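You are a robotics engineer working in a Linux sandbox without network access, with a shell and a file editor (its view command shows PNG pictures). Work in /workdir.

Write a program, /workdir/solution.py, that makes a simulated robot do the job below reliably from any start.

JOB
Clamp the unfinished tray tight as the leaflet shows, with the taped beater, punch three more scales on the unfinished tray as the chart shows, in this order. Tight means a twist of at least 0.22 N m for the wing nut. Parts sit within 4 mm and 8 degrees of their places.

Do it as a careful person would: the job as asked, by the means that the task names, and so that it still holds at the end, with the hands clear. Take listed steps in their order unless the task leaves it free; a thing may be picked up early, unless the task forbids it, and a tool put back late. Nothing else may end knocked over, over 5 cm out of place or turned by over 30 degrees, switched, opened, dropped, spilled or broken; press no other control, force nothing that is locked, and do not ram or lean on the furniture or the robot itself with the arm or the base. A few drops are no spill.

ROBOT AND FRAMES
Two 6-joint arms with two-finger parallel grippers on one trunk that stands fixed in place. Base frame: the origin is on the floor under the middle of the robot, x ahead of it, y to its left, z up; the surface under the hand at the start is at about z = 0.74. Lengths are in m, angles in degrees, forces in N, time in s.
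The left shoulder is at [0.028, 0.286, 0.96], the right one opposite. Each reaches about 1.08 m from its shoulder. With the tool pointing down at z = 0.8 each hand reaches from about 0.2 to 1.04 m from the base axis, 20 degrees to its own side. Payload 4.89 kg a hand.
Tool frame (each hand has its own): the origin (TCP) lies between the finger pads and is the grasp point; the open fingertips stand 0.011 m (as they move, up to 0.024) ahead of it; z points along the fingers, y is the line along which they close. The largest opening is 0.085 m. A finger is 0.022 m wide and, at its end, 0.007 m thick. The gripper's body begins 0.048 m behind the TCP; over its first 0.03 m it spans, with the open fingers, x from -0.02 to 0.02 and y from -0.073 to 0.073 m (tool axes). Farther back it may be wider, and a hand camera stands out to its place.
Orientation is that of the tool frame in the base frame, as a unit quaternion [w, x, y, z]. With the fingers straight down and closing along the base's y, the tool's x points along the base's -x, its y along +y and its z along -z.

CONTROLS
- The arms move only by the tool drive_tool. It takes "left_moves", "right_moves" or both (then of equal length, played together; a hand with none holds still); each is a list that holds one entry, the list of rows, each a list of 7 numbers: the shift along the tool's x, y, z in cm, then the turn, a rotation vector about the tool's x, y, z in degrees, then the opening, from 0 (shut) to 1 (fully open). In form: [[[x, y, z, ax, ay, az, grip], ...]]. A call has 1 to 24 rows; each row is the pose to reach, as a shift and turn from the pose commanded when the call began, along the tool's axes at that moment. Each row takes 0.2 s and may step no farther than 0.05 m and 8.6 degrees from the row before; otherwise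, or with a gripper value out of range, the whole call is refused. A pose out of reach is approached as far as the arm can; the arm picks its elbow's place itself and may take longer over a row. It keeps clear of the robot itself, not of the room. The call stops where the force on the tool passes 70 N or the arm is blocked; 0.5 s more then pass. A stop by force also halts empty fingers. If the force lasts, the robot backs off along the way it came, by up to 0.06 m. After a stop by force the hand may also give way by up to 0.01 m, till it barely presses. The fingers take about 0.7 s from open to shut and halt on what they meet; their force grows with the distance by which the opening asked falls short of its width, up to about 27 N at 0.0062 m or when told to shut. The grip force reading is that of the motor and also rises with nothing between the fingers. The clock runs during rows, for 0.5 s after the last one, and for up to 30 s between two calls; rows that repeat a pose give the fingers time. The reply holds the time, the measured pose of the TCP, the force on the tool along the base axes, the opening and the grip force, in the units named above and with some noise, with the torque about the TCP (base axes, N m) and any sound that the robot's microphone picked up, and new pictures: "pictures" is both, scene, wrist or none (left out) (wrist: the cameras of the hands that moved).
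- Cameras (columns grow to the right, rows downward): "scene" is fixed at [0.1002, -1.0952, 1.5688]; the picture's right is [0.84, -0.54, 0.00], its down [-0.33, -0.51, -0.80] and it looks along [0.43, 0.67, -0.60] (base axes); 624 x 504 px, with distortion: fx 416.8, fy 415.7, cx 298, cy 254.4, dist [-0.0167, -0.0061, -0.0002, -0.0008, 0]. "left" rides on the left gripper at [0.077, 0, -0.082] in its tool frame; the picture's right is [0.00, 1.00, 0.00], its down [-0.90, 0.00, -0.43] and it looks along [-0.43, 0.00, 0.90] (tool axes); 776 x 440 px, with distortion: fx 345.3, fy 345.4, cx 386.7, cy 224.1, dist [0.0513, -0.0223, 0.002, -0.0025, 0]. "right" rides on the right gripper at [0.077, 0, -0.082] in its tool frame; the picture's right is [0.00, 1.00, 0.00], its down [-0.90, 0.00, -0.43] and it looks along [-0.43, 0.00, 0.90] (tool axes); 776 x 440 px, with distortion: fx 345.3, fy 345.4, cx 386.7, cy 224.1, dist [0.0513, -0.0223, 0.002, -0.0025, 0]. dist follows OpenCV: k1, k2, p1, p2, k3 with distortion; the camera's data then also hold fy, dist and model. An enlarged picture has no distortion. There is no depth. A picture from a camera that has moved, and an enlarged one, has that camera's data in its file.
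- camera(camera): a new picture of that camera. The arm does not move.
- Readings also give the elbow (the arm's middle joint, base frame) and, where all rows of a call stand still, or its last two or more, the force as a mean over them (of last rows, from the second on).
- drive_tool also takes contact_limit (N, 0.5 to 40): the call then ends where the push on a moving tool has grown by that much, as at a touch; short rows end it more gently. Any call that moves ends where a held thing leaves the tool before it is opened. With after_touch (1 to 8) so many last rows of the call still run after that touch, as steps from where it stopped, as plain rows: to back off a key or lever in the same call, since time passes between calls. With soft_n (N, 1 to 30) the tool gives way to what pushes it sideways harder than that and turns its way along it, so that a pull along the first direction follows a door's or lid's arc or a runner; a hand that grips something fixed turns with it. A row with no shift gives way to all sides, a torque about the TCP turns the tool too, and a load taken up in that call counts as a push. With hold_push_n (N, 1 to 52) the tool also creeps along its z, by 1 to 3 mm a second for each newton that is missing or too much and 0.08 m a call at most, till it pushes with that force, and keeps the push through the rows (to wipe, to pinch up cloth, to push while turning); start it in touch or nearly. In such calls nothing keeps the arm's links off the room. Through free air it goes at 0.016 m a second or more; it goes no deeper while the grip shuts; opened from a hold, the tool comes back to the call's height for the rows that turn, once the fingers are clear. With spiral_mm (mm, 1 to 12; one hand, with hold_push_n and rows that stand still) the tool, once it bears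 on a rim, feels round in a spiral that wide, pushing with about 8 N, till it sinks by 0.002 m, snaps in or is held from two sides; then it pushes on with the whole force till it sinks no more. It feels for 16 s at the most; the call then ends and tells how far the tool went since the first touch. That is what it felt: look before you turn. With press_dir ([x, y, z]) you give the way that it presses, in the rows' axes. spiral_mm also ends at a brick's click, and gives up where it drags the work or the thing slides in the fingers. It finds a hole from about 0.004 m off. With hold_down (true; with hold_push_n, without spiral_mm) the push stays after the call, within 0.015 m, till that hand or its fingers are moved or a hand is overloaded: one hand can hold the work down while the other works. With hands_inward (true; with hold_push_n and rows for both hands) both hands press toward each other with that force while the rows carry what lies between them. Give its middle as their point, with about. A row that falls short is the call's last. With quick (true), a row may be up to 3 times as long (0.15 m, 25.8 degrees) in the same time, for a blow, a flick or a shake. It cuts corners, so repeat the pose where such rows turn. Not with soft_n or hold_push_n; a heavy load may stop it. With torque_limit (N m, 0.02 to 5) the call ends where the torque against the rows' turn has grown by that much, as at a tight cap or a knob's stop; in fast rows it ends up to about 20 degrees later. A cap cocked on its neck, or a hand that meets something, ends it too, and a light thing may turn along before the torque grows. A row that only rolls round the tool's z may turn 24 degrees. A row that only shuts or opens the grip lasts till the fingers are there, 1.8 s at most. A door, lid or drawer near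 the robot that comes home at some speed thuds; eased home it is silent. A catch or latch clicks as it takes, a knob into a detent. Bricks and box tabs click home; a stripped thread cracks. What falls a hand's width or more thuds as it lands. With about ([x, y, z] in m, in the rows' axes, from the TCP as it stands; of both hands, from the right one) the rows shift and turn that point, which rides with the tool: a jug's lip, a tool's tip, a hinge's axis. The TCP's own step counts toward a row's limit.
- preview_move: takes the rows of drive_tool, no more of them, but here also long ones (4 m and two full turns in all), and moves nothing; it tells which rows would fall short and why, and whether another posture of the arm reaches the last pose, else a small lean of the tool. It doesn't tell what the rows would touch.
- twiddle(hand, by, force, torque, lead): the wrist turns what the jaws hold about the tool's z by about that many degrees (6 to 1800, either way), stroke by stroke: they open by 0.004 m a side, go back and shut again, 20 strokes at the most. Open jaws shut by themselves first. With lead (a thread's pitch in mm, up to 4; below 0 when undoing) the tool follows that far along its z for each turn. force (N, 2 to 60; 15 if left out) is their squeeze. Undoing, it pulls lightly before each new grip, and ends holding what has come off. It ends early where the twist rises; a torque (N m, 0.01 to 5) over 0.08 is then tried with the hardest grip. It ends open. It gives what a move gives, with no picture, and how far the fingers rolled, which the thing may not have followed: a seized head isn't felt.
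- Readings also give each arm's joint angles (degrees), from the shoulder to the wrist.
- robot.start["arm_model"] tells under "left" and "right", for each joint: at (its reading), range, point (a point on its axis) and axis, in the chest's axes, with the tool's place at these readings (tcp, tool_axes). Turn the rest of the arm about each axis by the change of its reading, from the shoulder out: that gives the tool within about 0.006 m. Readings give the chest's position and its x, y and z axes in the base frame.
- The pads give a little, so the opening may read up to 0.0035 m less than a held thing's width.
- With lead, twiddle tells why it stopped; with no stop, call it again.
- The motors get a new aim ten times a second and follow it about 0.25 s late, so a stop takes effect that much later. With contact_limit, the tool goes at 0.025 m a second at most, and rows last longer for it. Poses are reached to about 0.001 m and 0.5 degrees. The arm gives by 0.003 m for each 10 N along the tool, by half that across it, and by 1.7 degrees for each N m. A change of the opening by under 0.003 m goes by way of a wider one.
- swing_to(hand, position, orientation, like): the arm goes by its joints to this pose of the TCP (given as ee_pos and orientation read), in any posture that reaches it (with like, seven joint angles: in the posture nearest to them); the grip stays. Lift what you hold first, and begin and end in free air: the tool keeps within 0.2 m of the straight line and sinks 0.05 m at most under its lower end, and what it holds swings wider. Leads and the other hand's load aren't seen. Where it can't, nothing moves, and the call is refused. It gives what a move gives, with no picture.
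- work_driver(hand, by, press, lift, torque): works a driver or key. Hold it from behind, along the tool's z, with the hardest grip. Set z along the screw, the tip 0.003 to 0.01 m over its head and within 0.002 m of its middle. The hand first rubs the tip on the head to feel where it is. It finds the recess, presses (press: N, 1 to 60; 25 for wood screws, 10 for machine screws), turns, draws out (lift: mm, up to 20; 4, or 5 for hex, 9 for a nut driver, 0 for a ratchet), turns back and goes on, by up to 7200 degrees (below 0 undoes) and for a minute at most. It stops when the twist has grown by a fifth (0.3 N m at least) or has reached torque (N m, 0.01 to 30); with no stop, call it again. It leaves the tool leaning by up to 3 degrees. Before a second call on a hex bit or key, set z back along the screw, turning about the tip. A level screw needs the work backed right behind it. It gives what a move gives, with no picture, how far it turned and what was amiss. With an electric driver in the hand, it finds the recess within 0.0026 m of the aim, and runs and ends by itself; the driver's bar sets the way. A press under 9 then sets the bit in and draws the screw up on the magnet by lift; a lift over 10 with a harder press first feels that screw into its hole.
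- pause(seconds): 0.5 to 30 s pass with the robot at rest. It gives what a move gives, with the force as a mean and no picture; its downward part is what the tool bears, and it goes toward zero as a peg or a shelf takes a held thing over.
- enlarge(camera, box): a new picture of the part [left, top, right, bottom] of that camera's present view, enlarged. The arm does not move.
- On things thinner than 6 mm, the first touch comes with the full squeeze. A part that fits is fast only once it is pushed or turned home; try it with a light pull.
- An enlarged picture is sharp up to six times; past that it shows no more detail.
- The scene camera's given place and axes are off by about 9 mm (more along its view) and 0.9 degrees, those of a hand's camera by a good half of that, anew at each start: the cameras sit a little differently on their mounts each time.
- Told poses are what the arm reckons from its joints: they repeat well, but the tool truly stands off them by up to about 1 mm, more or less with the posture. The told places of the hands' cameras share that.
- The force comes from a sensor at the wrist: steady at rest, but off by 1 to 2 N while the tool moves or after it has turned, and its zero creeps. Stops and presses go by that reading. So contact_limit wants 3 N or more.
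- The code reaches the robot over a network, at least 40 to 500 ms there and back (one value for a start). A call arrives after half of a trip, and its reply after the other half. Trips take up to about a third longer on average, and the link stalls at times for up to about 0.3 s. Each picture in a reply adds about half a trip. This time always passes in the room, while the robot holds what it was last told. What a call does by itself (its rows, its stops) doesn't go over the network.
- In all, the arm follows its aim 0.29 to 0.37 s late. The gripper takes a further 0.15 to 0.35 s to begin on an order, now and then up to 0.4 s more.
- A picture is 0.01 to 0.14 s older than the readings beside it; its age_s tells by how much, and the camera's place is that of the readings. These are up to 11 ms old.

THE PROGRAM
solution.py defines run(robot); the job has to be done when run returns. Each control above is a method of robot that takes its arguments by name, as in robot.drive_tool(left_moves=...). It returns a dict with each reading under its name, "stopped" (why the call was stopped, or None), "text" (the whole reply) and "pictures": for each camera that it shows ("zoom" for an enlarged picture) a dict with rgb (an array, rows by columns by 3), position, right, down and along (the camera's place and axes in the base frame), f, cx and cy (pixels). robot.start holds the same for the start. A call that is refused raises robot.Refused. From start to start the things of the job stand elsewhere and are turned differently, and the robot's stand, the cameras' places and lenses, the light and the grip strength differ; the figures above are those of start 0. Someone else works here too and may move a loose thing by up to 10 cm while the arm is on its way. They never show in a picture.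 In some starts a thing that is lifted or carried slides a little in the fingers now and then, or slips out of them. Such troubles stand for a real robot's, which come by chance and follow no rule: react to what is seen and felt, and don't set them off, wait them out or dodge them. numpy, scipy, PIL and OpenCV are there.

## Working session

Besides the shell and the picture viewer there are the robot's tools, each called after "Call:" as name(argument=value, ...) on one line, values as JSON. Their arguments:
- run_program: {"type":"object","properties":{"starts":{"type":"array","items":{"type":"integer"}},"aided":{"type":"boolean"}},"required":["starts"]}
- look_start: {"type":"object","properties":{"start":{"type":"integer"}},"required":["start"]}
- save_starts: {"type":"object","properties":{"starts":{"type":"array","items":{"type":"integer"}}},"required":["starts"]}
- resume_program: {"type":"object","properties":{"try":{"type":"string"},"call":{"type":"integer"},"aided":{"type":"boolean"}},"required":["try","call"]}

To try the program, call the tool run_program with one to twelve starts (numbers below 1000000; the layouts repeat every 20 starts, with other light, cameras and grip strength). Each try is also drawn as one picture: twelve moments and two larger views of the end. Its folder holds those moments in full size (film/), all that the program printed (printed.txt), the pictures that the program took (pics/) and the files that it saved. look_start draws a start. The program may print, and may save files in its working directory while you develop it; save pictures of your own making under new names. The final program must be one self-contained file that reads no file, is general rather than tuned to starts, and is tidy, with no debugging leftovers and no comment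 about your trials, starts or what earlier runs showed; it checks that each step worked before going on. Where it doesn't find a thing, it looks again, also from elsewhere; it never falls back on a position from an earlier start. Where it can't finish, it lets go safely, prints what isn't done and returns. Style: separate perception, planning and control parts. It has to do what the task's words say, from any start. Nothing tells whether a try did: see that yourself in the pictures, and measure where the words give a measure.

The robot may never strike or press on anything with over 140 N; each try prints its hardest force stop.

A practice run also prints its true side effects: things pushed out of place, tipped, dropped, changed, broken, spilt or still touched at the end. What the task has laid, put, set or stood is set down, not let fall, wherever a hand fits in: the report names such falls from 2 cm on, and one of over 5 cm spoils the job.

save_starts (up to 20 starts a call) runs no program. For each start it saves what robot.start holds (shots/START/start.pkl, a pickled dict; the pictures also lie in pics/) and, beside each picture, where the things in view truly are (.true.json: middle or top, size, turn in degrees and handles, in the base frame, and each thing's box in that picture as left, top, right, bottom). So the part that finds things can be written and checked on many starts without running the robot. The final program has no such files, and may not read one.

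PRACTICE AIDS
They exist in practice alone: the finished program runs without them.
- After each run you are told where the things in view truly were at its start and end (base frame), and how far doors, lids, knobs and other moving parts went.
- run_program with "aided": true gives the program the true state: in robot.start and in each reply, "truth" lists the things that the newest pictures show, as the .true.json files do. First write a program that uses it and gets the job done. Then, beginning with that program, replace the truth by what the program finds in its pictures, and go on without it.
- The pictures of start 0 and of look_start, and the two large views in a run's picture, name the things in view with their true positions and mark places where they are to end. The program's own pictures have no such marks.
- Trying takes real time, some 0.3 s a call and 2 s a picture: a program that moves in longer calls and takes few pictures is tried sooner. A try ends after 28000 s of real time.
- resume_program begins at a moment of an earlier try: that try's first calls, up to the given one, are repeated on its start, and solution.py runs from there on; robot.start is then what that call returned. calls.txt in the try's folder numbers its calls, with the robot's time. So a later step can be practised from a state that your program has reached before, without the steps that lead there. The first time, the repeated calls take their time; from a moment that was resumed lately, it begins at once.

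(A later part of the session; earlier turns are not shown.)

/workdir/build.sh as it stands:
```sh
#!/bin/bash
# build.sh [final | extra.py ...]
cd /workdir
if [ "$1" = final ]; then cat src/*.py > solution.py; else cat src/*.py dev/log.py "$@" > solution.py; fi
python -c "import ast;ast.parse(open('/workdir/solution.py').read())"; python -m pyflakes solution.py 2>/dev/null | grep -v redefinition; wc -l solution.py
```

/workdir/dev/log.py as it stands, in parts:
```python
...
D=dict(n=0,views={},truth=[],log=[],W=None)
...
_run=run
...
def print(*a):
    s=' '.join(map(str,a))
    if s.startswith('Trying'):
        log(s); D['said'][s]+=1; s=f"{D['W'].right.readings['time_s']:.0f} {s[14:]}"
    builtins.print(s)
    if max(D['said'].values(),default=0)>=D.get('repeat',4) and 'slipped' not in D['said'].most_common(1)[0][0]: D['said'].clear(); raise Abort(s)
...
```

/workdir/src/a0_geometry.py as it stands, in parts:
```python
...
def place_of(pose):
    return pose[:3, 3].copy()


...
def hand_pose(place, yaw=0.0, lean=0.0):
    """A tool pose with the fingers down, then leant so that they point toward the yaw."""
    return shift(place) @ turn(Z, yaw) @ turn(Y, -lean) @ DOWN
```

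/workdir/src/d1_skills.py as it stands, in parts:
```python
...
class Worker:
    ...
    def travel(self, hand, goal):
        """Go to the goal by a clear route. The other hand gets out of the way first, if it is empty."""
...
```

```bash
cd /workdir/dev; cat > nuts.py <<'EOF'
from lib import *
for d in sorted(glob.glob(f'/workdir/runs/0{sys.argv[1]}_start*')):
    E=pickle.load(open(d+'/views.pkl','rb')); st=pickle.load(open(d+'/states.pkl','rb'))
    if 'tighten_nuts' not in st: continue
    n0=st['tighten_nuts']['n']-8; H={}
    for n in E:
        if n>=n0:
            for t in E[n]['truth']:
                if 'nut' in t['name'] or 'tray' in t['name']:
                    h=H.setdefault(t['name'][-4:]+str(round(t['centre'][1],1)),[])
                    if t['yaw'] not in h[-1:]: h.append(t['yaw'])
    print(d[-3:],H)
print([t for t in E[n0+8]['truth'] if 'nut' in t['name']][:1])
EOF
python nuts.py 48
```

```text
t80 {'tray-0.1': [-90.0], ' nut0.0': [114.0, 115.0], ' nut-0.3': [-160.0]}
t81 {'tray-0.2': [-88.0], ' nut-0.1': [87.0], ' nut-0.4': [-158.0]}
t82 {'tray-0.1': [-92.0], ' nut0.1': [117.0], ' nut-0.3': [-133.0]}
t83 {'tray-0.2': [-91.0], ' nut-0.0': [82.0], ' nut-0.4': [49.0, 50.0, 51.0, 52.0]}
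t84 {'tray-0.2': [-92.0], ' nut-0.0': [-99.0], ' nut-0.4': [141.0]}
t85 {'tray-0.2': [-92.0], ' nut-0.0': [83.0], ' nut-0.4': [-160.0]}
t86 {'tray-0.1': [-92.0], ' nut0.1': [-62.0], ' nut-0.3': [50.0]}
t87 {'tray-0.1': [-92.0], ' nut0.1': [86.0], ' nut-0.3': [49.0, 50.0, 51.0, 52.0]}
t89 {'tray-0.1': [-89.0], ' nut0.0': [-97.0], ' nut-0.3': [53.0]}
t90 {'tray-0.2': [-92.0], ' nut-0.1': [84.0], ' nut-0.4': [22.0, 23.0]}
t91 {'tray-0.2': [-90.0], ' nut-0.1': [90.0], ' nut-0.4': [-157.0]}
t92 {'tray-0.1': [-90.0, -89.0], ' nut-0.3': [52.0], ' nut0.1': [-64.0]}
[{'name': 'wing nut', 'centre': [0.555, -0.259, 0.851], 'size': [0.046, 0.021, 0.026], 'yaw': 52.0, 'tilt': 0, 'foot_top_z': [0.838, 0.864]}]
```

```bash
cd /workdir; cat > dev/x5.py <<'EOF'
def experiment(robot):
    _run(robot); w=D['W']; B=place_of(w.bench.board)
    w.travel(w.right,hand_pose((B[0]+.02,B[1],1.17),0,50)); p=robot.camera(camera='right')['pictures']['right']['rgb']
    cv2.imwrite('wall.png',np.asarray(p,np.uint8)[...,::-1])
EOF
./build.sh dev/x5.py
```

```text
2614 solution.py
```

Call:
run_program(starts=[93,94,95,96,97,98,99,106,104,109,102,107], aided=true)

```text
start 93: the program ran to its end; ended at 1196 s after 477 calls; force stops 0; side effects: none; picture: runs/049_start93/film.png
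truly, at the start (base frame, m): ring pad middle [0.698, -0.252, 0.747], turned 85.0 degrees; unfinished tray middle [0.758, -0.577, 0.761], turned -81.0 degrees; clamp strap middle [0.283, -0.02, 0.746], turned 38.0 degrees; clamp strap middle [0.307, -0.371, 0.746], turned 32.0 degrees; wing nut middle [0.295, 0.118, 0.753], turned 107.0 degrees; wing nut middle [0.43, -0.437, 0.753], turned 95.0 degrees; taped beater middle [0.43, 0.19, 0.755], turned 178.0 degrees; orange punch middle [0.639, 0.03, 0.796], turned 0.0 degrees
truly, at the end (base frame, m): ring pad middle [0.456, -0.13, 0.777], turned 87.0 degrees; unfinished tray middle [0.456, -0.131, 0.805], turned -90.0 degrees; clamp strap middle [0.455, 0.048, 0.832], turned 90.0 degrees; clamp strap middle [0.456, -0.31, 0.832], turned 89.0 degrees; wing nut middle [0.455, 0.049, 0.851], turned 86.0 degrees; wing nut middle [0.455, -0.309, 0.851], turned 53.0 degrees; taped beater middle [0.429, 0.18, 0.755], turned 177.0 degrees; orange punch middle [0.639, 0.03, 0.796], turned 0.0 degrees
truly, parts that move: light switch rocker turns from -7 (shut) to 7 (open) degrees: 7 at the start, 7 to 7 on the way, 7 at the end
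150 the strap slipped out of the fingers.
348 the fingers did not close on the strap as they should.
The tray is clamped and three scales are punched.
1195.3 end calls 477 cpu 178

start 94: the program ran to its end; ended at 1956 s after 802 calls; force stops 0; side effects: none; picture: runs/049_start94/film.png
truly, at the start (base frame, m): ring pad middle [0.68, -0.271, 0.747], turned -95.0 degrees; unfinished tray middle [0.677, -0.66, 0.761], turned 170.0 degrees; clamp strap middle [0.291, -0.046, 0.746], turned -162.0 degrees; clamp strap middle [0.307, -0.41, 0.746], turned 107.0 degrees; wing nut middle [0.304, -0.218, 0.753], turned 148.0 degrees; wing nut middle [0.288, -0.32, 0.753], turned 14.0 degrees; taped beater middle [0.515, 0.104, 0.755], turned -7.0 degrees; orange punch middle [0.639, -0.02, 0.796], turned 0.0 degrees
truly, at the end (base frame, m): ring pad middle [0.455, -0.181, 0.777], turned -94.0 degrees; unfinished tray middle [0.455, -0.179, 0.805], turned -90.0 degrees; clamp strap middle [0.454, 0.0, 0.832], turned -91.0 degrees; clamp strap middle [0.456, -0.359, 0.832], turned -90.0 degrees; wing nut middle [0.455, -0.001, 0.851], turned 87.0 degrees; wing nut middle [0.455, -0.359, 0.851], turned 22.0 degrees; taped beater middle [0.519, 0.113, 0.755], turned -7.0 degrees; orange punch middle [0.639, -0.02, 0.796], turned -1.0 degrees
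truly, parts that move: light switch rocker turns from -7 (shut) to 7 (open) degrees: 7 at the start, 7 to 7 on the way, 7 at the end
129 the nut is no longer where it was.
329 the nut slipped out of the fingers.
557 the strap slipped out of the fingers.
1280 the beater slipped out of the fingers.
1372 the punch slipped out of the fingers.
1599 the beater slipped out of the fingers.
The tray is clamped and three scales are punched.
1955.7 end calls 802 cpu 302

start 95: the program ran to its end; ended at 849 s after 322 calls; force stops 0; side effects: none; picture: runs/049_start95/film.png
truly, at the start (base frame, m): ring pad middle [0.724, -0.178, 0.747], turned -34.0 degrees; unfinished tray middle [0.606, -0.655, 0.761], turned 80.0 degrees; clamp strap middle [0.353, 0.012, 0.746], turned 111.0 degrees; clamp strap middle [0.366, -0.421, 0.746], turned -88.0 degrees; wing nut middle [0.34, -0.217, 0.753], turned 131.0 degrees; wing nut middle [0.346, -0.302, 0.753], turned 109.0 degrees; taped beater middle [0.535, 0.145, 0.755], turned 4.0 degrees; orange punch middle [0.689, 0.03, 0.796], turned 0.0 degrees
truly, at the end (base frame, m): ring pad middle [0.506, -0.13, 0.777], turned -34.0 degrees; unfinished tray middle [0.504, -0.13, 0.805], turned -89.0 degrees; clamp strap middle [0.506, 0.048, 0.832], turned 90.0 degrees; clamp strap middle [0.505, -0.309, 0.832], turned -90.0 degrees; wing nut middle [0.505, 0.049, 0.851], turned 84.0 degrees; wing nut middle [0.505, -0.309, 0.851], turned 51.0 degrees; taped beater middle [0.617, 0.093, 0.784], turned -71.0 degrees; orange punch middle [0.689, 0.03, 0.796], turned 0.0 degrees
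270 the fingers did not close on the strap as they should.
766 the beater slipped out of the fingers.
799 there is no way to take the beater.
Giving up: there is no way to take the beater.
Not done: punch the first scale, punch the second scale, punch the third scale, put the tools back.
 849.2 end calls 322 cpu 120

start 96: the program ran to its end; ended at 1202 s after 465 calls; force stops 0; side effects: none; picture: runs/049_start96/film.png
truly, at the start (base frame, m): ring pad middle [0.692, -0.113, 0.747], turned -177.0 degrees; unfinished tray middle [0.774, -0.603, 0.761], turned 120.0 degrees; clamp strap middle [0.31, -0.085, 0.746], turned -94.0 degrees; clamp strap middle [0.422, -0.41, 0.746], turned 159.0 degrees; wing nut middle [0.289, -0.012, 0.753], turned -147.0 degrees; wing nut middle [0.496, -0.401, 0.753], turned -121.0 degrees; taped beater middle [0.444, 0.165, 0.755], turned -3.0 degrees; orange punch middle [0.639, 0.03, 0.796], turned 0.0 degrees
truly, at the end (base frame, m): ring pad middle [0.455, -0.13, 0.777], turned -177.0 degrees; unfinished tray middle [0.455, -0.13, 0.805], turned -89.0 degrees; clamp strap middle [0.455, -0.308, 0.832], turned -90.0 degrees; clamp strap middle [0.455, 0.048, 0.832], turned -90.0 degrees; wing nut middle [0.455, 0.049, 0.851], turned 112.0 degrees; wing nut middle [0.455, -0.309, 0.851], turned -130.0 degrees; taped beater middle [0.445, 0.167, 0.755], turned -3.0 degrees; orange punch middle [0.638, 0.031, 0.796], turned 0.0 degrees
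267 the fingers did not close on the strap as they should.
The tray is clamped and three scales are punched.
1201.0 end calls 465 cpu 113

start 97: the program ran to its end; ended at 1924 s after 837 calls; force stops 0; side effects: none; picture: runs/049_start97/film.png
truly, at the start (base frame, m): ring pad middle [0.659, -0.17, 0.747], turned 76.0 degrees; unfinished tray middle [0.669, -0.603, 0.761], turned 179.0 degrees; clamp strap middle [0.289, -0.039, 0.746], turned -95.0 degrees; clamp strap middle [0.302, -0.15, 0.746], turned 137.0 degrees; wing nut middle [0.285, 0.049, 0.753], turned 34.0 degrees; wing nut middle [0.351, -0.382, 0.753], turned 60.0 degrees; taped beater middle [0.437, 0.153, 0.755], turned -166.0 degrees; orange punch middle [0.639, 0.03, 0.796], turned 0.0 degrees; clamping leaflet middle [0.903, -0.065, 0.873], turned -96.0 degrees
truly, at the end (base frame, m): ring pad middle [0.454, -0.131, 0.777], turned 74.0 degrees; unfinished tray middle [0.455, -0.129, 0.805], turned -89.0 degrees; clamp strap middle [0.455, 0.048, 0.832], turned -90.0 degrees; clamp strap middle [0.455, -0.308, 0.832], turned 90.0 degrees; wing nut middle [0.455, 0.049, 0.851], turned -68.0 degrees; wing nut middle [0.455, -0.309, 0.851], turned 54.0 degrees; taped beater middle [0.521, -0.709, 0.755], turned -43.0 degrees; orange punch middle [0.638, 0.03, 0.796], turned 0.0 degrees
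112 the pad lies otherwise than planned for.
1192 the beater slipped out of the fingers.
1910 the beater slipped out of the fingers.
Giving up: it did not work in several tries.
Not done: put the tools back.
1923.6 end calls 837 cpu 173

start 98: the program ran to its end; ended at 1252 s after 527 calls; force stops 0; side effects: none; picture: runs/049_start98/film.png
truly, at the start (base frame, m): ring pad middle [0.721, -0.067, 0.747], turned -32.0 degrees; unfinished tray middle [0.635, -0.498, 0.761], turned 79.0 degrees; clamp strap middle [0.334, 0.08, 0.746], turned -134.0 degrees; clamp strap middle [0.377, -0.367, 0.746], turned 129.0 degrees; wing nut middle [0.343, -0.141, 0.753], turned -134.0 degrees; wing nut middle [0.331, -0.197, 0.753], turned 5.0 degrees; taped beater middle [0.584, 0.199, 0.755], turned -2.0 degrees; orange punch middle [0.689, 0.08, 0.796], turned 0.0 degrees
truly, at the end (base frame, m): ring pad middle [0.506, -0.08, 0.777], turned -37.0 degrees; unfinished tray middle [0.506, -0.08, 0.805], turned -90.0 degrees; clamp strap middle [0.505, 0.099, 0.832], turned -90.0 degrees; clamp strap middle [0.506, -0.258, 0.832], turned 90.0 degrees; wing nut middle [0.505, 0.099, 0.851], turned -94.0 degrees; wing nut middle [0.505, -0.259, 0.851], turned 50.0 degrees; taped beater middle [0.586, 0.199, 0.755], turned -2.0 degrees; orange punch middle [0.688, 0.08, 0.796], turned 0.0 degrees
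truly, parts that move: light switch rocker turns from -7 (shut) to 7 (open) degrees: 7 at the start, 7 to 7 on the way, 7 at the end
112 the fingers met something on their way to the pad.
157 the pad slipped out of the fingers.
213 the pad is no longer where it was.
The tray is clamped and three scales are punched.
1251.2 end calls 527 cpu 98

start 99: the program ran to its end; ended at 1065 s after 471 calls; force stops 0; side effects: none; picture: runs/049_start99/film.png
truly, at the start (base frame, m): ring pad middle [0.681, -0.113, 0.747], turned 81.0 degrees; unfinished tray middle [0.662, -0.554, 0.761], turned -57.0 degrees; clamp strap middle [0.298, -0.11, 0.746], turned 13.0 degrees; clamp strap middle [0.3, -0.286, 0.746], turned -101.0 degrees; wing nut middle [0.281, 0.14, 0.753], turned 16.0 degrees; wing nut middle [0.31, -0.389, 0.753], turned 135.0 degrees; taped beater middle [0.529, 0.193, 0.755], turned 1.0 degrees; orange punch middle [0.639, 0.08, 0.796], turned 0.0 degrees
truly, at the end (base frame, m): ring pad middle [0.455, -0.08, 0.777], turned 81.0 degrees; unfinished tray middle [0.456, -0.08, 0.805], turned -90.0 degrees; clamp strap middle [0.455, 0.099, 0.832], turned 90.0 degrees; clamp strap middle [0.455, -0.259, 0.832], turned -90.0 degrees; wing nut middle [0.455, 0.099, 0.851], turned -66.0 degrees; wing nut middle [0.455, -0.259, 0.851], turned 82.0 degrees; taped beater middle [0.528, 0.213, 0.755], turned 1.0 degrees; orange punch middle [0.638, 0.081, 0.796], turned 0.0 degrees
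The tray is clamped and three scales are punched.
1064.3 end calls 471 cpu 86

start 106: the program ran to its end; ended at 1127 s after 480 calls; force stops 0; side effects: none; picture: runs/049_start106/film.png
truly, at the start (base frame, m): ring pad middle [0.611, -0.135, 0.747], turned -169.0 degrees; unfinished tray middle [0.606, -0.553, 0.761], turned -1.0 degrees; clamp strap middle [0.266, 0.054, 0.746], turned 89.0 degrees; clamp strap middle [0.256, -0.152, 0.746], turned -132.0 degrees; wing nut middle [0.241, 0.139, 0.753], turned -39.0 degrees; wing nut middle [0.36, -0.362, 0.753], turned -7.0 degrees; taped beater middle [0.392, 0.229, 0.755], turned -1.0 degrees; orange punch middle [0.589, 0.08, 0.796], turned 0.0 degrees; clamping leaflet middle [0.841, -0.055, 0.873], turned -92.0 degrees
truly, at the end (base frame, m): ring pad middle [0.404, -0.08, 0.777], turned -170.0 degrees; unfinished tray middle [0.406, -0.08, 0.805], turned -92.0 degrees; clamp strap middle [0.406, 0.098, 0.832], turned 90.0 degrees; clamp strap middle [0.405, -0.259, 0.832], turned -90.0 degrees; wing nut middle [0.405, 0.099, 0.851], turned -66.0 degrees; wing nut middle [0.405, -0.259, 0.851], turned 51.0 degrees; taped beater middle [0.394, 0.229, 0.755], turned -2.0 degrees; orange punch middle [0.589, 0.079, 0.796], turned -1.0 degrees
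truly, parts that move: light switch rocker turns from -7 (shut) to 7 (open) degrees: 7 at the start, 7 to 7 on the way, 7 at the end
108 the pad is no longer where it was.
The tray is clamped and three scales are punched.
1126.4 end calls 480 cpu 87

start 104: the program ran to its end; ended at 1413 s after 620 calls; force stops 0; side effects: none; picture: runs/049_start104/film.png
truly, at the start (base frame, m): ring pad middle [0.689, -0.284, 0.747], turned -87.0 degrees; unfinished tray middle [0.648, -0.727, 0.761], turned -83.0 degrees; clamp strap middle [0.296, -0.08, 0.746], turned 115.0 degrees; clamp strap middle [0.307, -0.179, 0.746], turned -76.0 degrees; wing nut middle [0.269, 0.073, 0.753], turned -85.0 degrees; wing nut middle [0.435, -0.464, 0.753], turned 100.0 degrees; taped beater middle [0.493, 0.098, 0.755], turned 5.0 degrees; orange punch middle [0.639, -0.02, 0.796], turned 0.0 degrees
truly, at the end (base frame, m): ring pad middle [0.454, -0.18, 0.777], turned -86.0 degrees; unfinished tray middle [0.454, -0.18, 0.805], turned -91.0 degrees; clamp strap middle [0.456, -0.358, 0.832], turned 90.0 degrees; clamp strap middle [0.455, -0.002, 0.832], turned -90.0 degrees; wing nut middle [0.455, -0.001, 0.851], turned -98.0 degrees; wing nut middle [0.455, -0.359, 0.851], turned 51.0 degrees; taped beater middle [0.494, 0.107, 0.755], turned 5.0 degrees; orange punch middle [0.638, -0.02, 0.796], turned 0.0 degrees
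116 the pad slipped out of the fingers.
878 the beater slipped out of the fingers.
1082 the beater slipped out of the fingers.
The tray is clamped and three scales are punched.
1412.2 end calls 620 cpu 126

start 109: the program ran to its end; ended at 1105 s after 466 calls; force stops 0; side effects: none; picture: runs/049_start109/film.png
truly, at the start (base frame, m): ring pad middle [0.772, -0.169, 0.747], turned 14.0 degrees; unfinished tray middle [0.792, -0.557, 0.761], turned -144.0 degrees; clamp strap middle [0.518, -0.408, 0.746], turned 141.0 degrees; clamp strap middle [0.425, -0.388, 0.746], turned 179.0 degrees; wing nut middle [0.393, -0.143, 0.753], turned -111.0 degrees; wing nut middle [0.379, -0.334, 0.753], turned 161.0 degrees; taped beater middle [0.644, 0.138, 0.755], turned 168.0 degrees; orange punch middle [0.739, 0.03, 0.796], turned 0.0 degrees
truly, at the end (base frame, m): ring pad middle [0.555, -0.129, 0.777], turned 16.0 degrees; unfinished tray middle [0.555, -0.13, 0.805], turned -90.0 degrees; clamp strap middle [0.556, -0.308, 0.832], turned 90.0 degrees; clamp strap middle [0.555, 0.049, 0.832], turned -90.0 degrees; wing nut middle [0.555, 0.049, 0.851], turned -91.0 degrees; wing nut middle [0.555, -0.309, 0.851], turned 55.0 degrees; taped beater middle [0.646, 0.148, 0.755], turned 168.0 degrees; orange punch middle [0.738, 0.031, 0.796], turned 0.0 degrees
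682 the beater is no longer where it was.
The tray is clamped and three scales are punched.
1104.8 end calls 466 cpu 107

start 102: the program ran to its end; ended at 2061 s after 947 calls; force stops 1, the hardest at 92 N; side effects: the machine was left at fault (fault bench tray); picture: runs/049_start102/film.png
truly, at the start (base frame, m): ring pad middle [0.737, -0.149, 0.747], turned -91.0 degrees; unfinished tray middle [0.557, -0.542, 0.761], turned 91.0 degrees; clamp strap middle [0.375, -0.044, 0.746], turned -86.0 degrees; clamp strap middle [0.332, -0.238, 0.746], turned 92.0 degrees; wing nut middle [0.321, 0.199, 0.753], turned -148.0 degrees; wing nut middle [0.505, -0.337, 0.753], turned -8.0 degrees; taped beater middle [0.54, 0.183, 0.755], turned 167.0 degrees; orange punch middle [0.689, 0.08, 0.796], turned 0.0 degrees
truly, at the end (base frame, m): ring pad middle [0.505, -0.082, 0.777], turned -89.0 degrees; unfinished tray middle [0.505, -0.085, 0.805], turned -90.0 degrees; clamp strap middle [0.506, -0.258, 0.832], turned -90.0 degrees; clamp strap middle [0.506, 0.099, 0.832], turned 90.0 degrees; wing nut middle [0.505, 0.099, 0.851], turned 115.0 degrees; wing nut middle [0.505, -0.259, 0.851], turned -130.0 degrees; taped beater middle [0.545, 0.202, 0.755], turned 166.0 degrees; orange punch middle [0.688, 0.08, 0.796], turned 0.0 degrees
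truly, parts that move: light switch rocker turns from -7 (shut) to 7 (open) degrees: 7 at the start, 7 to 7 on the way, 7 at the end
725 the beater is no longer where it was.
793 the right hand was stopped on its way.
964 there is no room to lay the beater down.
A cut still looks faint after many blows.
A cut still looks faint after many blows.
A cut still looks faint after many blows.
The tray is clamped and three scales are punched.
2060.9 end calls 947 cpu 211

start 107: the program ran to its end; ended at 1386 s after 550 calls; force stops 0; side effects: none; picture: runs/049_start107/film.png
truly, at the start (base frame, m): ring pad middle [0.678, -0.088, 0.747], turned -70.0 degrees; unfinished tray middle [0.63, -0.572, 0.761], turned -153.0 degrees; clamp strap middle [0.291, 0.023, 0.746], turned -90.0 degrees; clamp strap middle [0.281, -0.15, 0.746], turned -34.0 degrees; wing nut middle [0.296, 0.118, 0.753], turned 125.0 degrees; wing nut middle [0.374, -0.381, 0.753], turned 102.0 degrees; taped beater middle [0.521, 0.182, 0.755], turned -14.0 degrees; orange punch middle [0.639, 0.08, 0.796], turned 0.0 degrees
truly, at the end (base frame, m): ring pad middle [0.455, -0.08, 0.777], turned -70.0 degrees; unfinished tray middle [0.455, -0.081, 0.805], turned -91.0 degrees; clamp strap middle [0.455, 0.099, 0.832], turned -90.0 degrees; clamp strap middle [0.455, -0.258, 0.832], turned -90.0 degrees; wing nut middle [0.455, 0.099, 0.851], turned 87.0 degrees; wing nut middle [0.455, -0.259, 0.851], turned 51.0 degrees; taped beater middle [0.525, 0.191, 0.755], turned -14.0 degrees; orange punch middle [0.638, 0.08, 0.796], turned 0.0 degrees
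846 the beater slipped out of the fingers.
1045 the beater slides in the fingers.
The tray is clamped and three scales are punched.
1385.6 end calls 550 cpu 116
```

```bash
cd /workdir; wc -l src/*.py; ls runs | tail -14; cat dev/L.sh; cat build.sh
```

```text
   110 src/a0_geometry.py
    74 src/a1_sizes.py
   212 src/b0_view.py
   129 src/b1_fit.py
    64 src/b2_shapes.py
   137 src/b3_find.py
   132 src/b3_small.py
   168 src/b4_bench.py
   128 src/b5_read.py
   136 src/b6_cuts.py
    88 src/c0_kin.py
   281 src/c2_plan.py
   120 src/d0_hand.py
   302 src/d1_skills.py
   155 src/d2_clamp.py
   235 src/d3_punch.py
    34 src/d9_job.py
  2505 total
048_start91
048_start92
049_start102
049_start104
049_start106
049_start107
049_start109
049_start93
049_start94
049_start95
049_start96
049_start97
049_start98
049_start99
L () 
{ 
    awk -v a=$2 -v b=$3 '$1+0>=a && $1+0<=b' runs/$1/log.txt | grep -v "checkpoint\|cands\| search \|contact_limit" | cut -c1-150
}
#!/bin/bash
# build.sh [final | extra.py ...]
cd /workdir
if [ "$1" = final ]; then cat src/*.py > solution.py; else cat src/*.py dev/log.py "$@" > solution.py; fi
python -c "import ast;ast.parse(open('/workdir/solution.py').read())"; python -m pyflakes solution.py 2>/dev/null | grep -v redefinition; wc -l solution.py
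```

```bash
cd /workdir; cat src/c2_plan.py
```

```text
# ---- Routes ---------------------------------------------------------------------------

TRAVEL_ROOM, LEAST_ROOM, HOVER = 0.02, 0.006, 0.055


def hand_balls(opening):
    """Fingers, camera, plug and wrist as points and balls (x, y, z, radius) in the tool's frame."""
    half, tip = opening / 2, tip_reach(opening)
    stations = (-0.07, tip - 0.047, tip - 0.006, tip)
    points = [lattice(((0.03, 0.093), (-0.013, 0.013), (-0.108, -0.082)), (6, 3, 3)),
              lattice(((-0.055, -0.03), (-0.02, 0.02), (-0.11, -0.07)), (3, 4, 4)), ring(0.0375, -0.085)]
    for z in tip - np.array([0, 6, 11, 17, 23, 29, 38, 47, 57, 68, 80, 92, 110]) / 1000:
        wide = np.interp(z, stations, (0.02, 0.0145, 0.011, 0.011))
        outer = np.interp(z, stations, (0.063 + 0.22 * half, half + 0.0315, half + 0.0135, half + 0.008))
        finger = lattice(((-wide, wide), (half if z > -0.046 else 0.007, outer), (z, z)), (4, 5, 1))
        points += [finger, finger * [1, -1, 1]]
    return np.vstack([as_balls(np.vstack(points)), (0, 0, -0.12, 0.0375)])


def arm_bulk(arm, pose, load):
    """An arm with its hand and load as a few balls, for the other arm to keep clear of."""
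    hand = np.array([(0, 0, 0, 0.035), (0, 0, -0.035, 0.045), (0, 0, -0.08, 0.06), (0.077, 0, -0.09, 0.025)])
    held = [as_balls(moved(load.pose, load.skin[::7]))] if load else []
    return np.vstack([arm.balls(pose) + [0, 0, 0, 0.03], (*arm.base, 0.11), moved_balls(pose, hand), *held])


def room_at(bench, arm, pose, balls, without=(), sink=0.0):
    """The least room round the arm and these balls of the tool; below zero if the pose is out of reach."""
    if arm.slack(pose) < 0:
        return -1.0
    placed = moved_balls(pose, balls)
    whole = np.vstack([placed, arm.balls(pose)]) - [0, 0, sink, 0]
    return min(bench.room(whole, without), arm.own_room(pose, placed[::4]))


def plan_route(bench, arm, start, goal, balls, centre, room=TRAVEL_ROOM):
    """Way points to the goal: up, across at the lowest height that is clear, and down. None if none."""
    def clear(poses):
        return all(room_at(bench, arm, pose, balls, sink=0.015) > room for pose in poses)

    def detour(ends, outward, straighten):
        poses = arm.glide(*ends, centre=centre)
        middle = poses[(len(poses) - 1) // 2]
        if straighten:
            middle = hand_pose(place_of(middle), arm.attitude(middle)[2])
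        return [ends[0], shift(outward * heading(bearing(place_of(middle) - arm.base))) @ middle, ends[1]]

    lowest = min(start[2, 3], goal[2, 3])
    for straighten, outward in itertools.product((False,) if centre.any() else (False, True), (0, 0.1, 0.2, -0.1)):
        for level in np.arange(lowest, max(lowest + 0.1, TABLE + 0.42), 0.025):
            way = [raised(end, max(0.0, level - end[2, 3])) for end in (start, goal)]
            if not clear(way):
                continue
            way = detour(way, outward, straighten) if outward or straighten else way
            poses = [pose for a, b in zip(way, way[1:]) for pose in arm.glide(a, b, 0.025, centre)]
            if min(map(arm.slack, poses)) >= 0 and clear(poses[::4]) and clear(poses):
                return way + [goal]
    return None


# ---- Grasps ---------------------------------------------------------------------------

Grasp = namedtuple("Grasp", "pose width opening cost give", defaults=(0, 0.006))
LOOSE = 15

# Pinches as (point, closing axis, width): those to work with, and makeshift ones to lay a thing aside.
PINCHES = {
    "pad": [(0.066 * way + PAD_TOP / 2 * Z, way, 0.051) for way in heading(np.arange(0.0, 360, 45))],
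    "strap": [(STRAP_TOP / 2 * Z, Y, 0.024)],
    "nut": [(0.021 * Z, X, 0.0455)],
    "beater": [(BEATER_TOP / 2 * Z - 0.02 * X, Y, 0.047)],
    "punch": [(0.058 * Z, Y, 0.0122)],
}
MAKESHIFTS = {
    "strap": [(STRAP_TOP / 2 * Z, X, 0.066)] + [(STRAP_TOP / 2 * Z + x * X, Y, 0.024) for x in (-0.024, 0.024)],
    "nut": [(0.027 * Z + x * X, Y, 0.0056) for x in (-0.021, 0.021)] + [(0.008 * Z, Y, 0.019)],
    "punch": [(z * Z, Y, 0.0122) for z in (0.032, 0.045, 0.072, 0.085)],
    "beater": [(BEATER_TOP / 2 * Z + x * X, unit(Y + slope * Z), 0.047 + 0.02 * abs(slope))
               for x in (0.02, -0.01, 0.05) for slope in (0, -0.25, 0.25)]
              + [(BEATER_TOP / 2 * Z + 0.02 * X, Z, 0.030)],
}
HANDY_YAWS = {"beater": (-45, 0, 45), "tray": (-135, -90), "punch": (90, -90)}


def pinch_pose(point, closing, lean, width, floor):
    """The tool pose that pinches this point with the fingers over the floor: a low one with the pads' corners."""
    along = moved(turn(closing, lean), unit(closing * closing[2] - Z))
    across = np.cross(closing, along)
    spare = point[2] - floor - width / 2 * abs(closing[2])
    inset = min(0.011, spare / max(2 * abs(across[2]), 1e-6))
    depth = min(0.015, (spare - inset * abs(across[2])) / -along[2])
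    pose = shift(point + (depth - tip_reach(width)) * along + min(0.011 - inset, 0.011) * np.sign(across[2]) * across)
    pose[:3, :3] = np.c_[across, closing, along]
    return pose


def lowest(thing, pose):
    corners = np.vstack([corners for corners, _ in SHAPES["nut"].solids]) if thing.kind == "nut" else thing.skin
    return moved(pose, corners)[:, 2].min()


def grasps(thing, makeshift=False):
    """The ways to take hold of a thing as it lies, each with the tool's pose in the thing's frame."""
    if thing.kind == "tray":
        for angle, roll in itertools.product(np.arange(0.0, 360, 10), (90, -90)):
            rim = hand_pose(0.150 * heading(angle) + 0.036 * Z, angle + 180, 58) @ turn(Z, roll)
            yield Grasp(rim @ shift(0, 0, 0.0125), 0.006, 0.017)
        return
    floor = lowest(thing, thing.pose) + (0.0025 if tilt_of(thing.pose) < 20 else 0.001)
    most = 30 if makeshift else 10 if thing.kind == "beater" else 20
    leans = range(-most, most + 1, 10) if tilt_of(thing.pose) < 20 else range(-60, 61, 5)
    pinches = [(*pinch, 0) for pinch in PINCHES[thing.kind]]
    pinches += [(*pinch, 5) for pinch in MAKESHIFTS.get(thing.kind, ()) if makeshift]
    for (point, axis, width, cost), flip in itertools.product(pinches, (1, -1)):
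        closing = flip * thing.pose[:3, :3] @ axis
        if abs(closing[2]) > 0.7 or (thing.kind == "beater" and flip < 0 and not makeshift):
            continue
        for lean in leans:
            pose = inverse(thing.pose) @ pinch_pose(moved(thing.pose, point), closing, lean, width, floor)
            yield Grasp(pose, width, min(width + 0.018, FULL_OPENING), cost)
            yield Grasp(pose, width, width + 0.008, cost + 2)
    if makeshift and thing.kind in SMALL:
        yield from loose_grasps(thing, floor)


def loose_grasps(thing, floor):
    """Grasps from any side, for a small part in a tight place. It turns as the fingers shut on it."""
    skin = moved(thing.pose, thing.skin) - thing.middle()
    for closing, lean in itertools.product(heading(np.arange(0.0, 360, 15)), (0, 20, 35, 50, 62)):
        span = np.ptp(skin[abs(skin @ np.cross(closing, Z)) < 0.014 + lean / 1500] @ closing)
        if span + 0.008 <= FULL_OPENING:
            pose = pinch_pose(thing.middle(), closing, lean, max(span - 0.02, 0.012), floor)
            yield Grasp(inverse(thing.pose) @ pose, span, span + 0.008, LOOSE, span - 0.003)


def backed(pose, distance, straight=False):
    """A grasp drawn back out of its grip: along the fingers, or as nearly upward as they allow."""
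    closing = pose[:3, 1]
    return shift(distance * (-pose[:3, 2] if straight else unit(Z - closing * closing[2]))) @ pose


def hover(thing):
    """How far over its grasp a hand stops to look at a thing. The beater's tape has to be in view."""
    return HOVER + 0.05 * (thing.kind == "beater")


def strain(arm, pose):
    """How awkward a pose is for the arm: much lean, a wound wrist, joints near their limits."""
    slack = min(arm.slack(pose), arm.slack(raised(backed(pose, 0.05), 0.05)))
    if slack < 1:
        return np.inf
    return (180 - tilt_of(pose)) / 10 + max(0.0, 20 - slack) / 6 + abs(arm.posture(pose)[0][5]) / 120


def lane(pose, straight):
    """The way from a grasp to free air."""
    poses = [backed(pose, distance, straight) for distance in (0, 0.015, 0.03, HOVER)]
    return poses + [raised(poses[-1], 0.025), raised(poses[-1], 0.05)]


def lane_room(bench, arm, grasp, place, thing):
    """The least room round the open hand on its lane, with the thing where it lies or at a goal."""
    least, balls = np.inf, hand_balls(grasp.opening)
    for pose in lane(place @ grasp.pose, place is thing.pose and lies_loose(thing.kind, place)):
        least = min(least, room_at(bench, arm, pose, balls, (thing,)))
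        if least < 0:
            break
    return least


def comes_free(bench, thing, grasp):
    """Whether a small part that is drawn out along the lane gets past all that is beside and over it."""
    skin = moved_balls(inverse(grasp.pose), as_balls(thing.skin))
    rooms = [bench.room(moved_balls(pose, skin), (thing,)) for pose in lane(thing.pose @ grasp.pose, True)]
    return min(rooms[1:3]) > min(rooms[0], -0.003) and min(rooms[3:]) > 0.001


def plan_transfer(bench, arm, thing, goals, makeshift=False):
    """The easiest grasp that serves to take a thing and to set it at one of the goals: (grasp, goal)."""
    options, rooms, barred = [], {}, set()

    def room(grasp, place):
        if (id(grasp), id(place)) not in rooms:
            rooms[id(grasp), id(place)] = lane_room(bench, arm, grasp, place, thing)
        return rooms[id(grasp), id(place)]

    for grasp in list(grasps(thing, makeshift)):
        failures = sum(is_near(thing.pose @ grasp.pose, failed, 0.03, 25) for failed in thing.failed_grasps)
        cost = grasp.cost + strain(arm, thing.pose @ grasp.pose) + (4 * failures if failures < 2 else np.inf)
        if cost < np.inf and room(grasp, thing.pose) > 0:
            if thing.kind not in SMALL or comes_free(bench, thing, grasp):
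                options += [(cost + strain(arm, goal @ grasp.pose) + apart(thing.pose, goal)[1] / 180, grasp, goal)
                            for goal in goals]
    options = sorted((option for option in options if option[0] < np.inf), key=lambda option: option[0])
    for wanted, extra_cost in ((0.008, 4), (0.004, np.inf), (0.0015, np.inf if makeshift else 0)):
        for cost, grasp, goal in options:
            if cost - options[0][0] < extra_cost and room(grasp, thing.pose) > wanted < room(grasp, goal):
                if plan_carry(bench, arm, thing, grasp, goal):
                    return grasp, goal
                rooms[id(grasp), id(thing.pose if id(grasp) in barred else goal)] = -1.0
                barred.add(id(grasp))
    return None


def loaded_balls(thing, hold, width):
    return np.vstack([hand_balls(width), as_balls(moved(hold, thing.skin))])


def plan_carry(bench, arm, thing, grasp, goal):
    hold = inverse(grasp.pose)
    return plan_route(bench.after({thing: None}), arm, thing.pose @ grasp.pose, goal @ grasp.pose,
                      loaded_balls(thing, hold, grasp.width), place_of(hold), 2 * LEAST_ROOM)


def any_yaw(pose, step=30):
    return [pose @ turn(Z, yaw) for yaw in range(0, 360, step)]


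def free_spots(benches, thing, size):
    """Places on the table with room for this size on each of these benches, the near and wide ones first."""
    spots = Grid(*BENCH, 0.03).points(TABLE).reshape(-1, 3)
    rooms = [benches[0].from_edge(spots), benches[0].fronts.min() - 0.015 - spots[:, 0]]
    rooms += [bench.gaps(spots + height * Z, (thing,)) for bench in benches for height in (0.005, 0.07)]
    room = np.min(rooms, 0) - size
    costs = np.linalg.norm(spots - thing.middle(), axis=1) - 4 * np.minimum(room, 0.09)
    return [shift(spots[k]) for k in np.argsort(costs) if room[k] > 0.04]


def aside_goals(benches, thing, lying=UPRIGHT):
    """Poses on free spots of the table for a thing that is to lie in this way."""
    handy = lying is RESTS.get(thing.kind, [UPRIGHT])[0] and thing.kind in HANDY_YAWS
    lying = shift(-moved(lying, thing.skin).mean(0)) @ lying
    lying = raised(lying, -lowest(thing, lying))
    spots = free_spots(benches, thing, np.ptp(thing.skin, axis=0).max() / 2)[:40:13]
    return [spot @ turn(Z, yaw) @ lying
            for spot in spots for yaw in (HANDY_YAWS[thing.kind] if handy else range(0, 360, 45))]


def dumping_poses(bench, thing, tool):
    """Tool poses that bring a held thing's middle onto free spots of the table.

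    The punch is laid flat, and a nut that stood on its wings is tipped so that it rolls onto its side.
    """
    angle = 90 * is_standing(thing.kind, thing.pose) + 30 * is_upside_down(thing.kind, thing.pose)
    axis = thing.pose[:3, 0] if thing.kind == "nut" else tool[:3, 1]
    tool = max((turn(axis, way * angle) @ shift(-thing.middle()) @ tool for way in (1, -1)), key=tilt_of)
    spots = free_spots([bench], thing, np.ptp(thing.skin, axis=0).max() / 2)[::5]
    return [spot @ turn(Z, yaw) @ tool for spot in spots for yaw in (0, -50, 50, -100, 100, -150, 150)]


def spots_near(bench, thing, pose):
    """This place on the table and places up to 3 cm beside it, as far as they are free."""
    spots = [pose @ shift(0, offset, 0) for offset in (0, 0.01, -0.01, 0.02, -0.02, 0.03, -0.03)]
    return [spot for spot in spots if bench.from_edge(place_of(spot))[0] > 0.015
            and bench.gaps(moved(spot, thing.skin), (thing,)).min() > -0.003]


def entry_height(bench, thing, goal):
    """How far over its goal a thing is still well clear of all that it has to pass on its way down."""
    skin = moved_balls(goal, as_balls(thing.skin))
    heights = np.arange(0.008, 0.2, 0.003)
    return next((height for height in heights if bench.room(skin + [0, 0, height, 0], (thing,)) > 0.02), 0.2)


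def viewpoints(target, distance, yaw):
    """Tool poses from which the hand's camera looks at the target from about this side."""
    for extra, pitch in itertools.product((0, 25, -25), (25, 10, 40, -10, 52)):
        yield hand_pose(target, yaw + extra, pitch - 25.5) @ shift(-moved(CAMERA, distance * Z))


def search_places(bench, thing):
    """Where to look for a lost thing, and how far round: its last place, under the tray's rim, the whole table."""
    last, tray = thing.middle(), bench.one("tray")
    spots = Grid(bench.board[:2, 3] - (0.08, 0.9), bench.board[:2, 3] + (0.3, 0.3), 0.28).xy.reshape(-1, 2)
    places = [(np.r_[spot, bench.ground(spot) + 0.03], 0.21) for spot in (last[:2], *spots[bench.from_edge(spots) > 0.05])]
    if thing.kind in SMALL:
        places += [(np.r_[spot, bench.ground(spot, (tray,)) + 0.01], 0.11)
                   for spot in (place_of(tray.pose) + ring(0.14, 0, 6))[:, :2]]
    return sorted(places, key=lambda place: level_gap(place[0], last))
```

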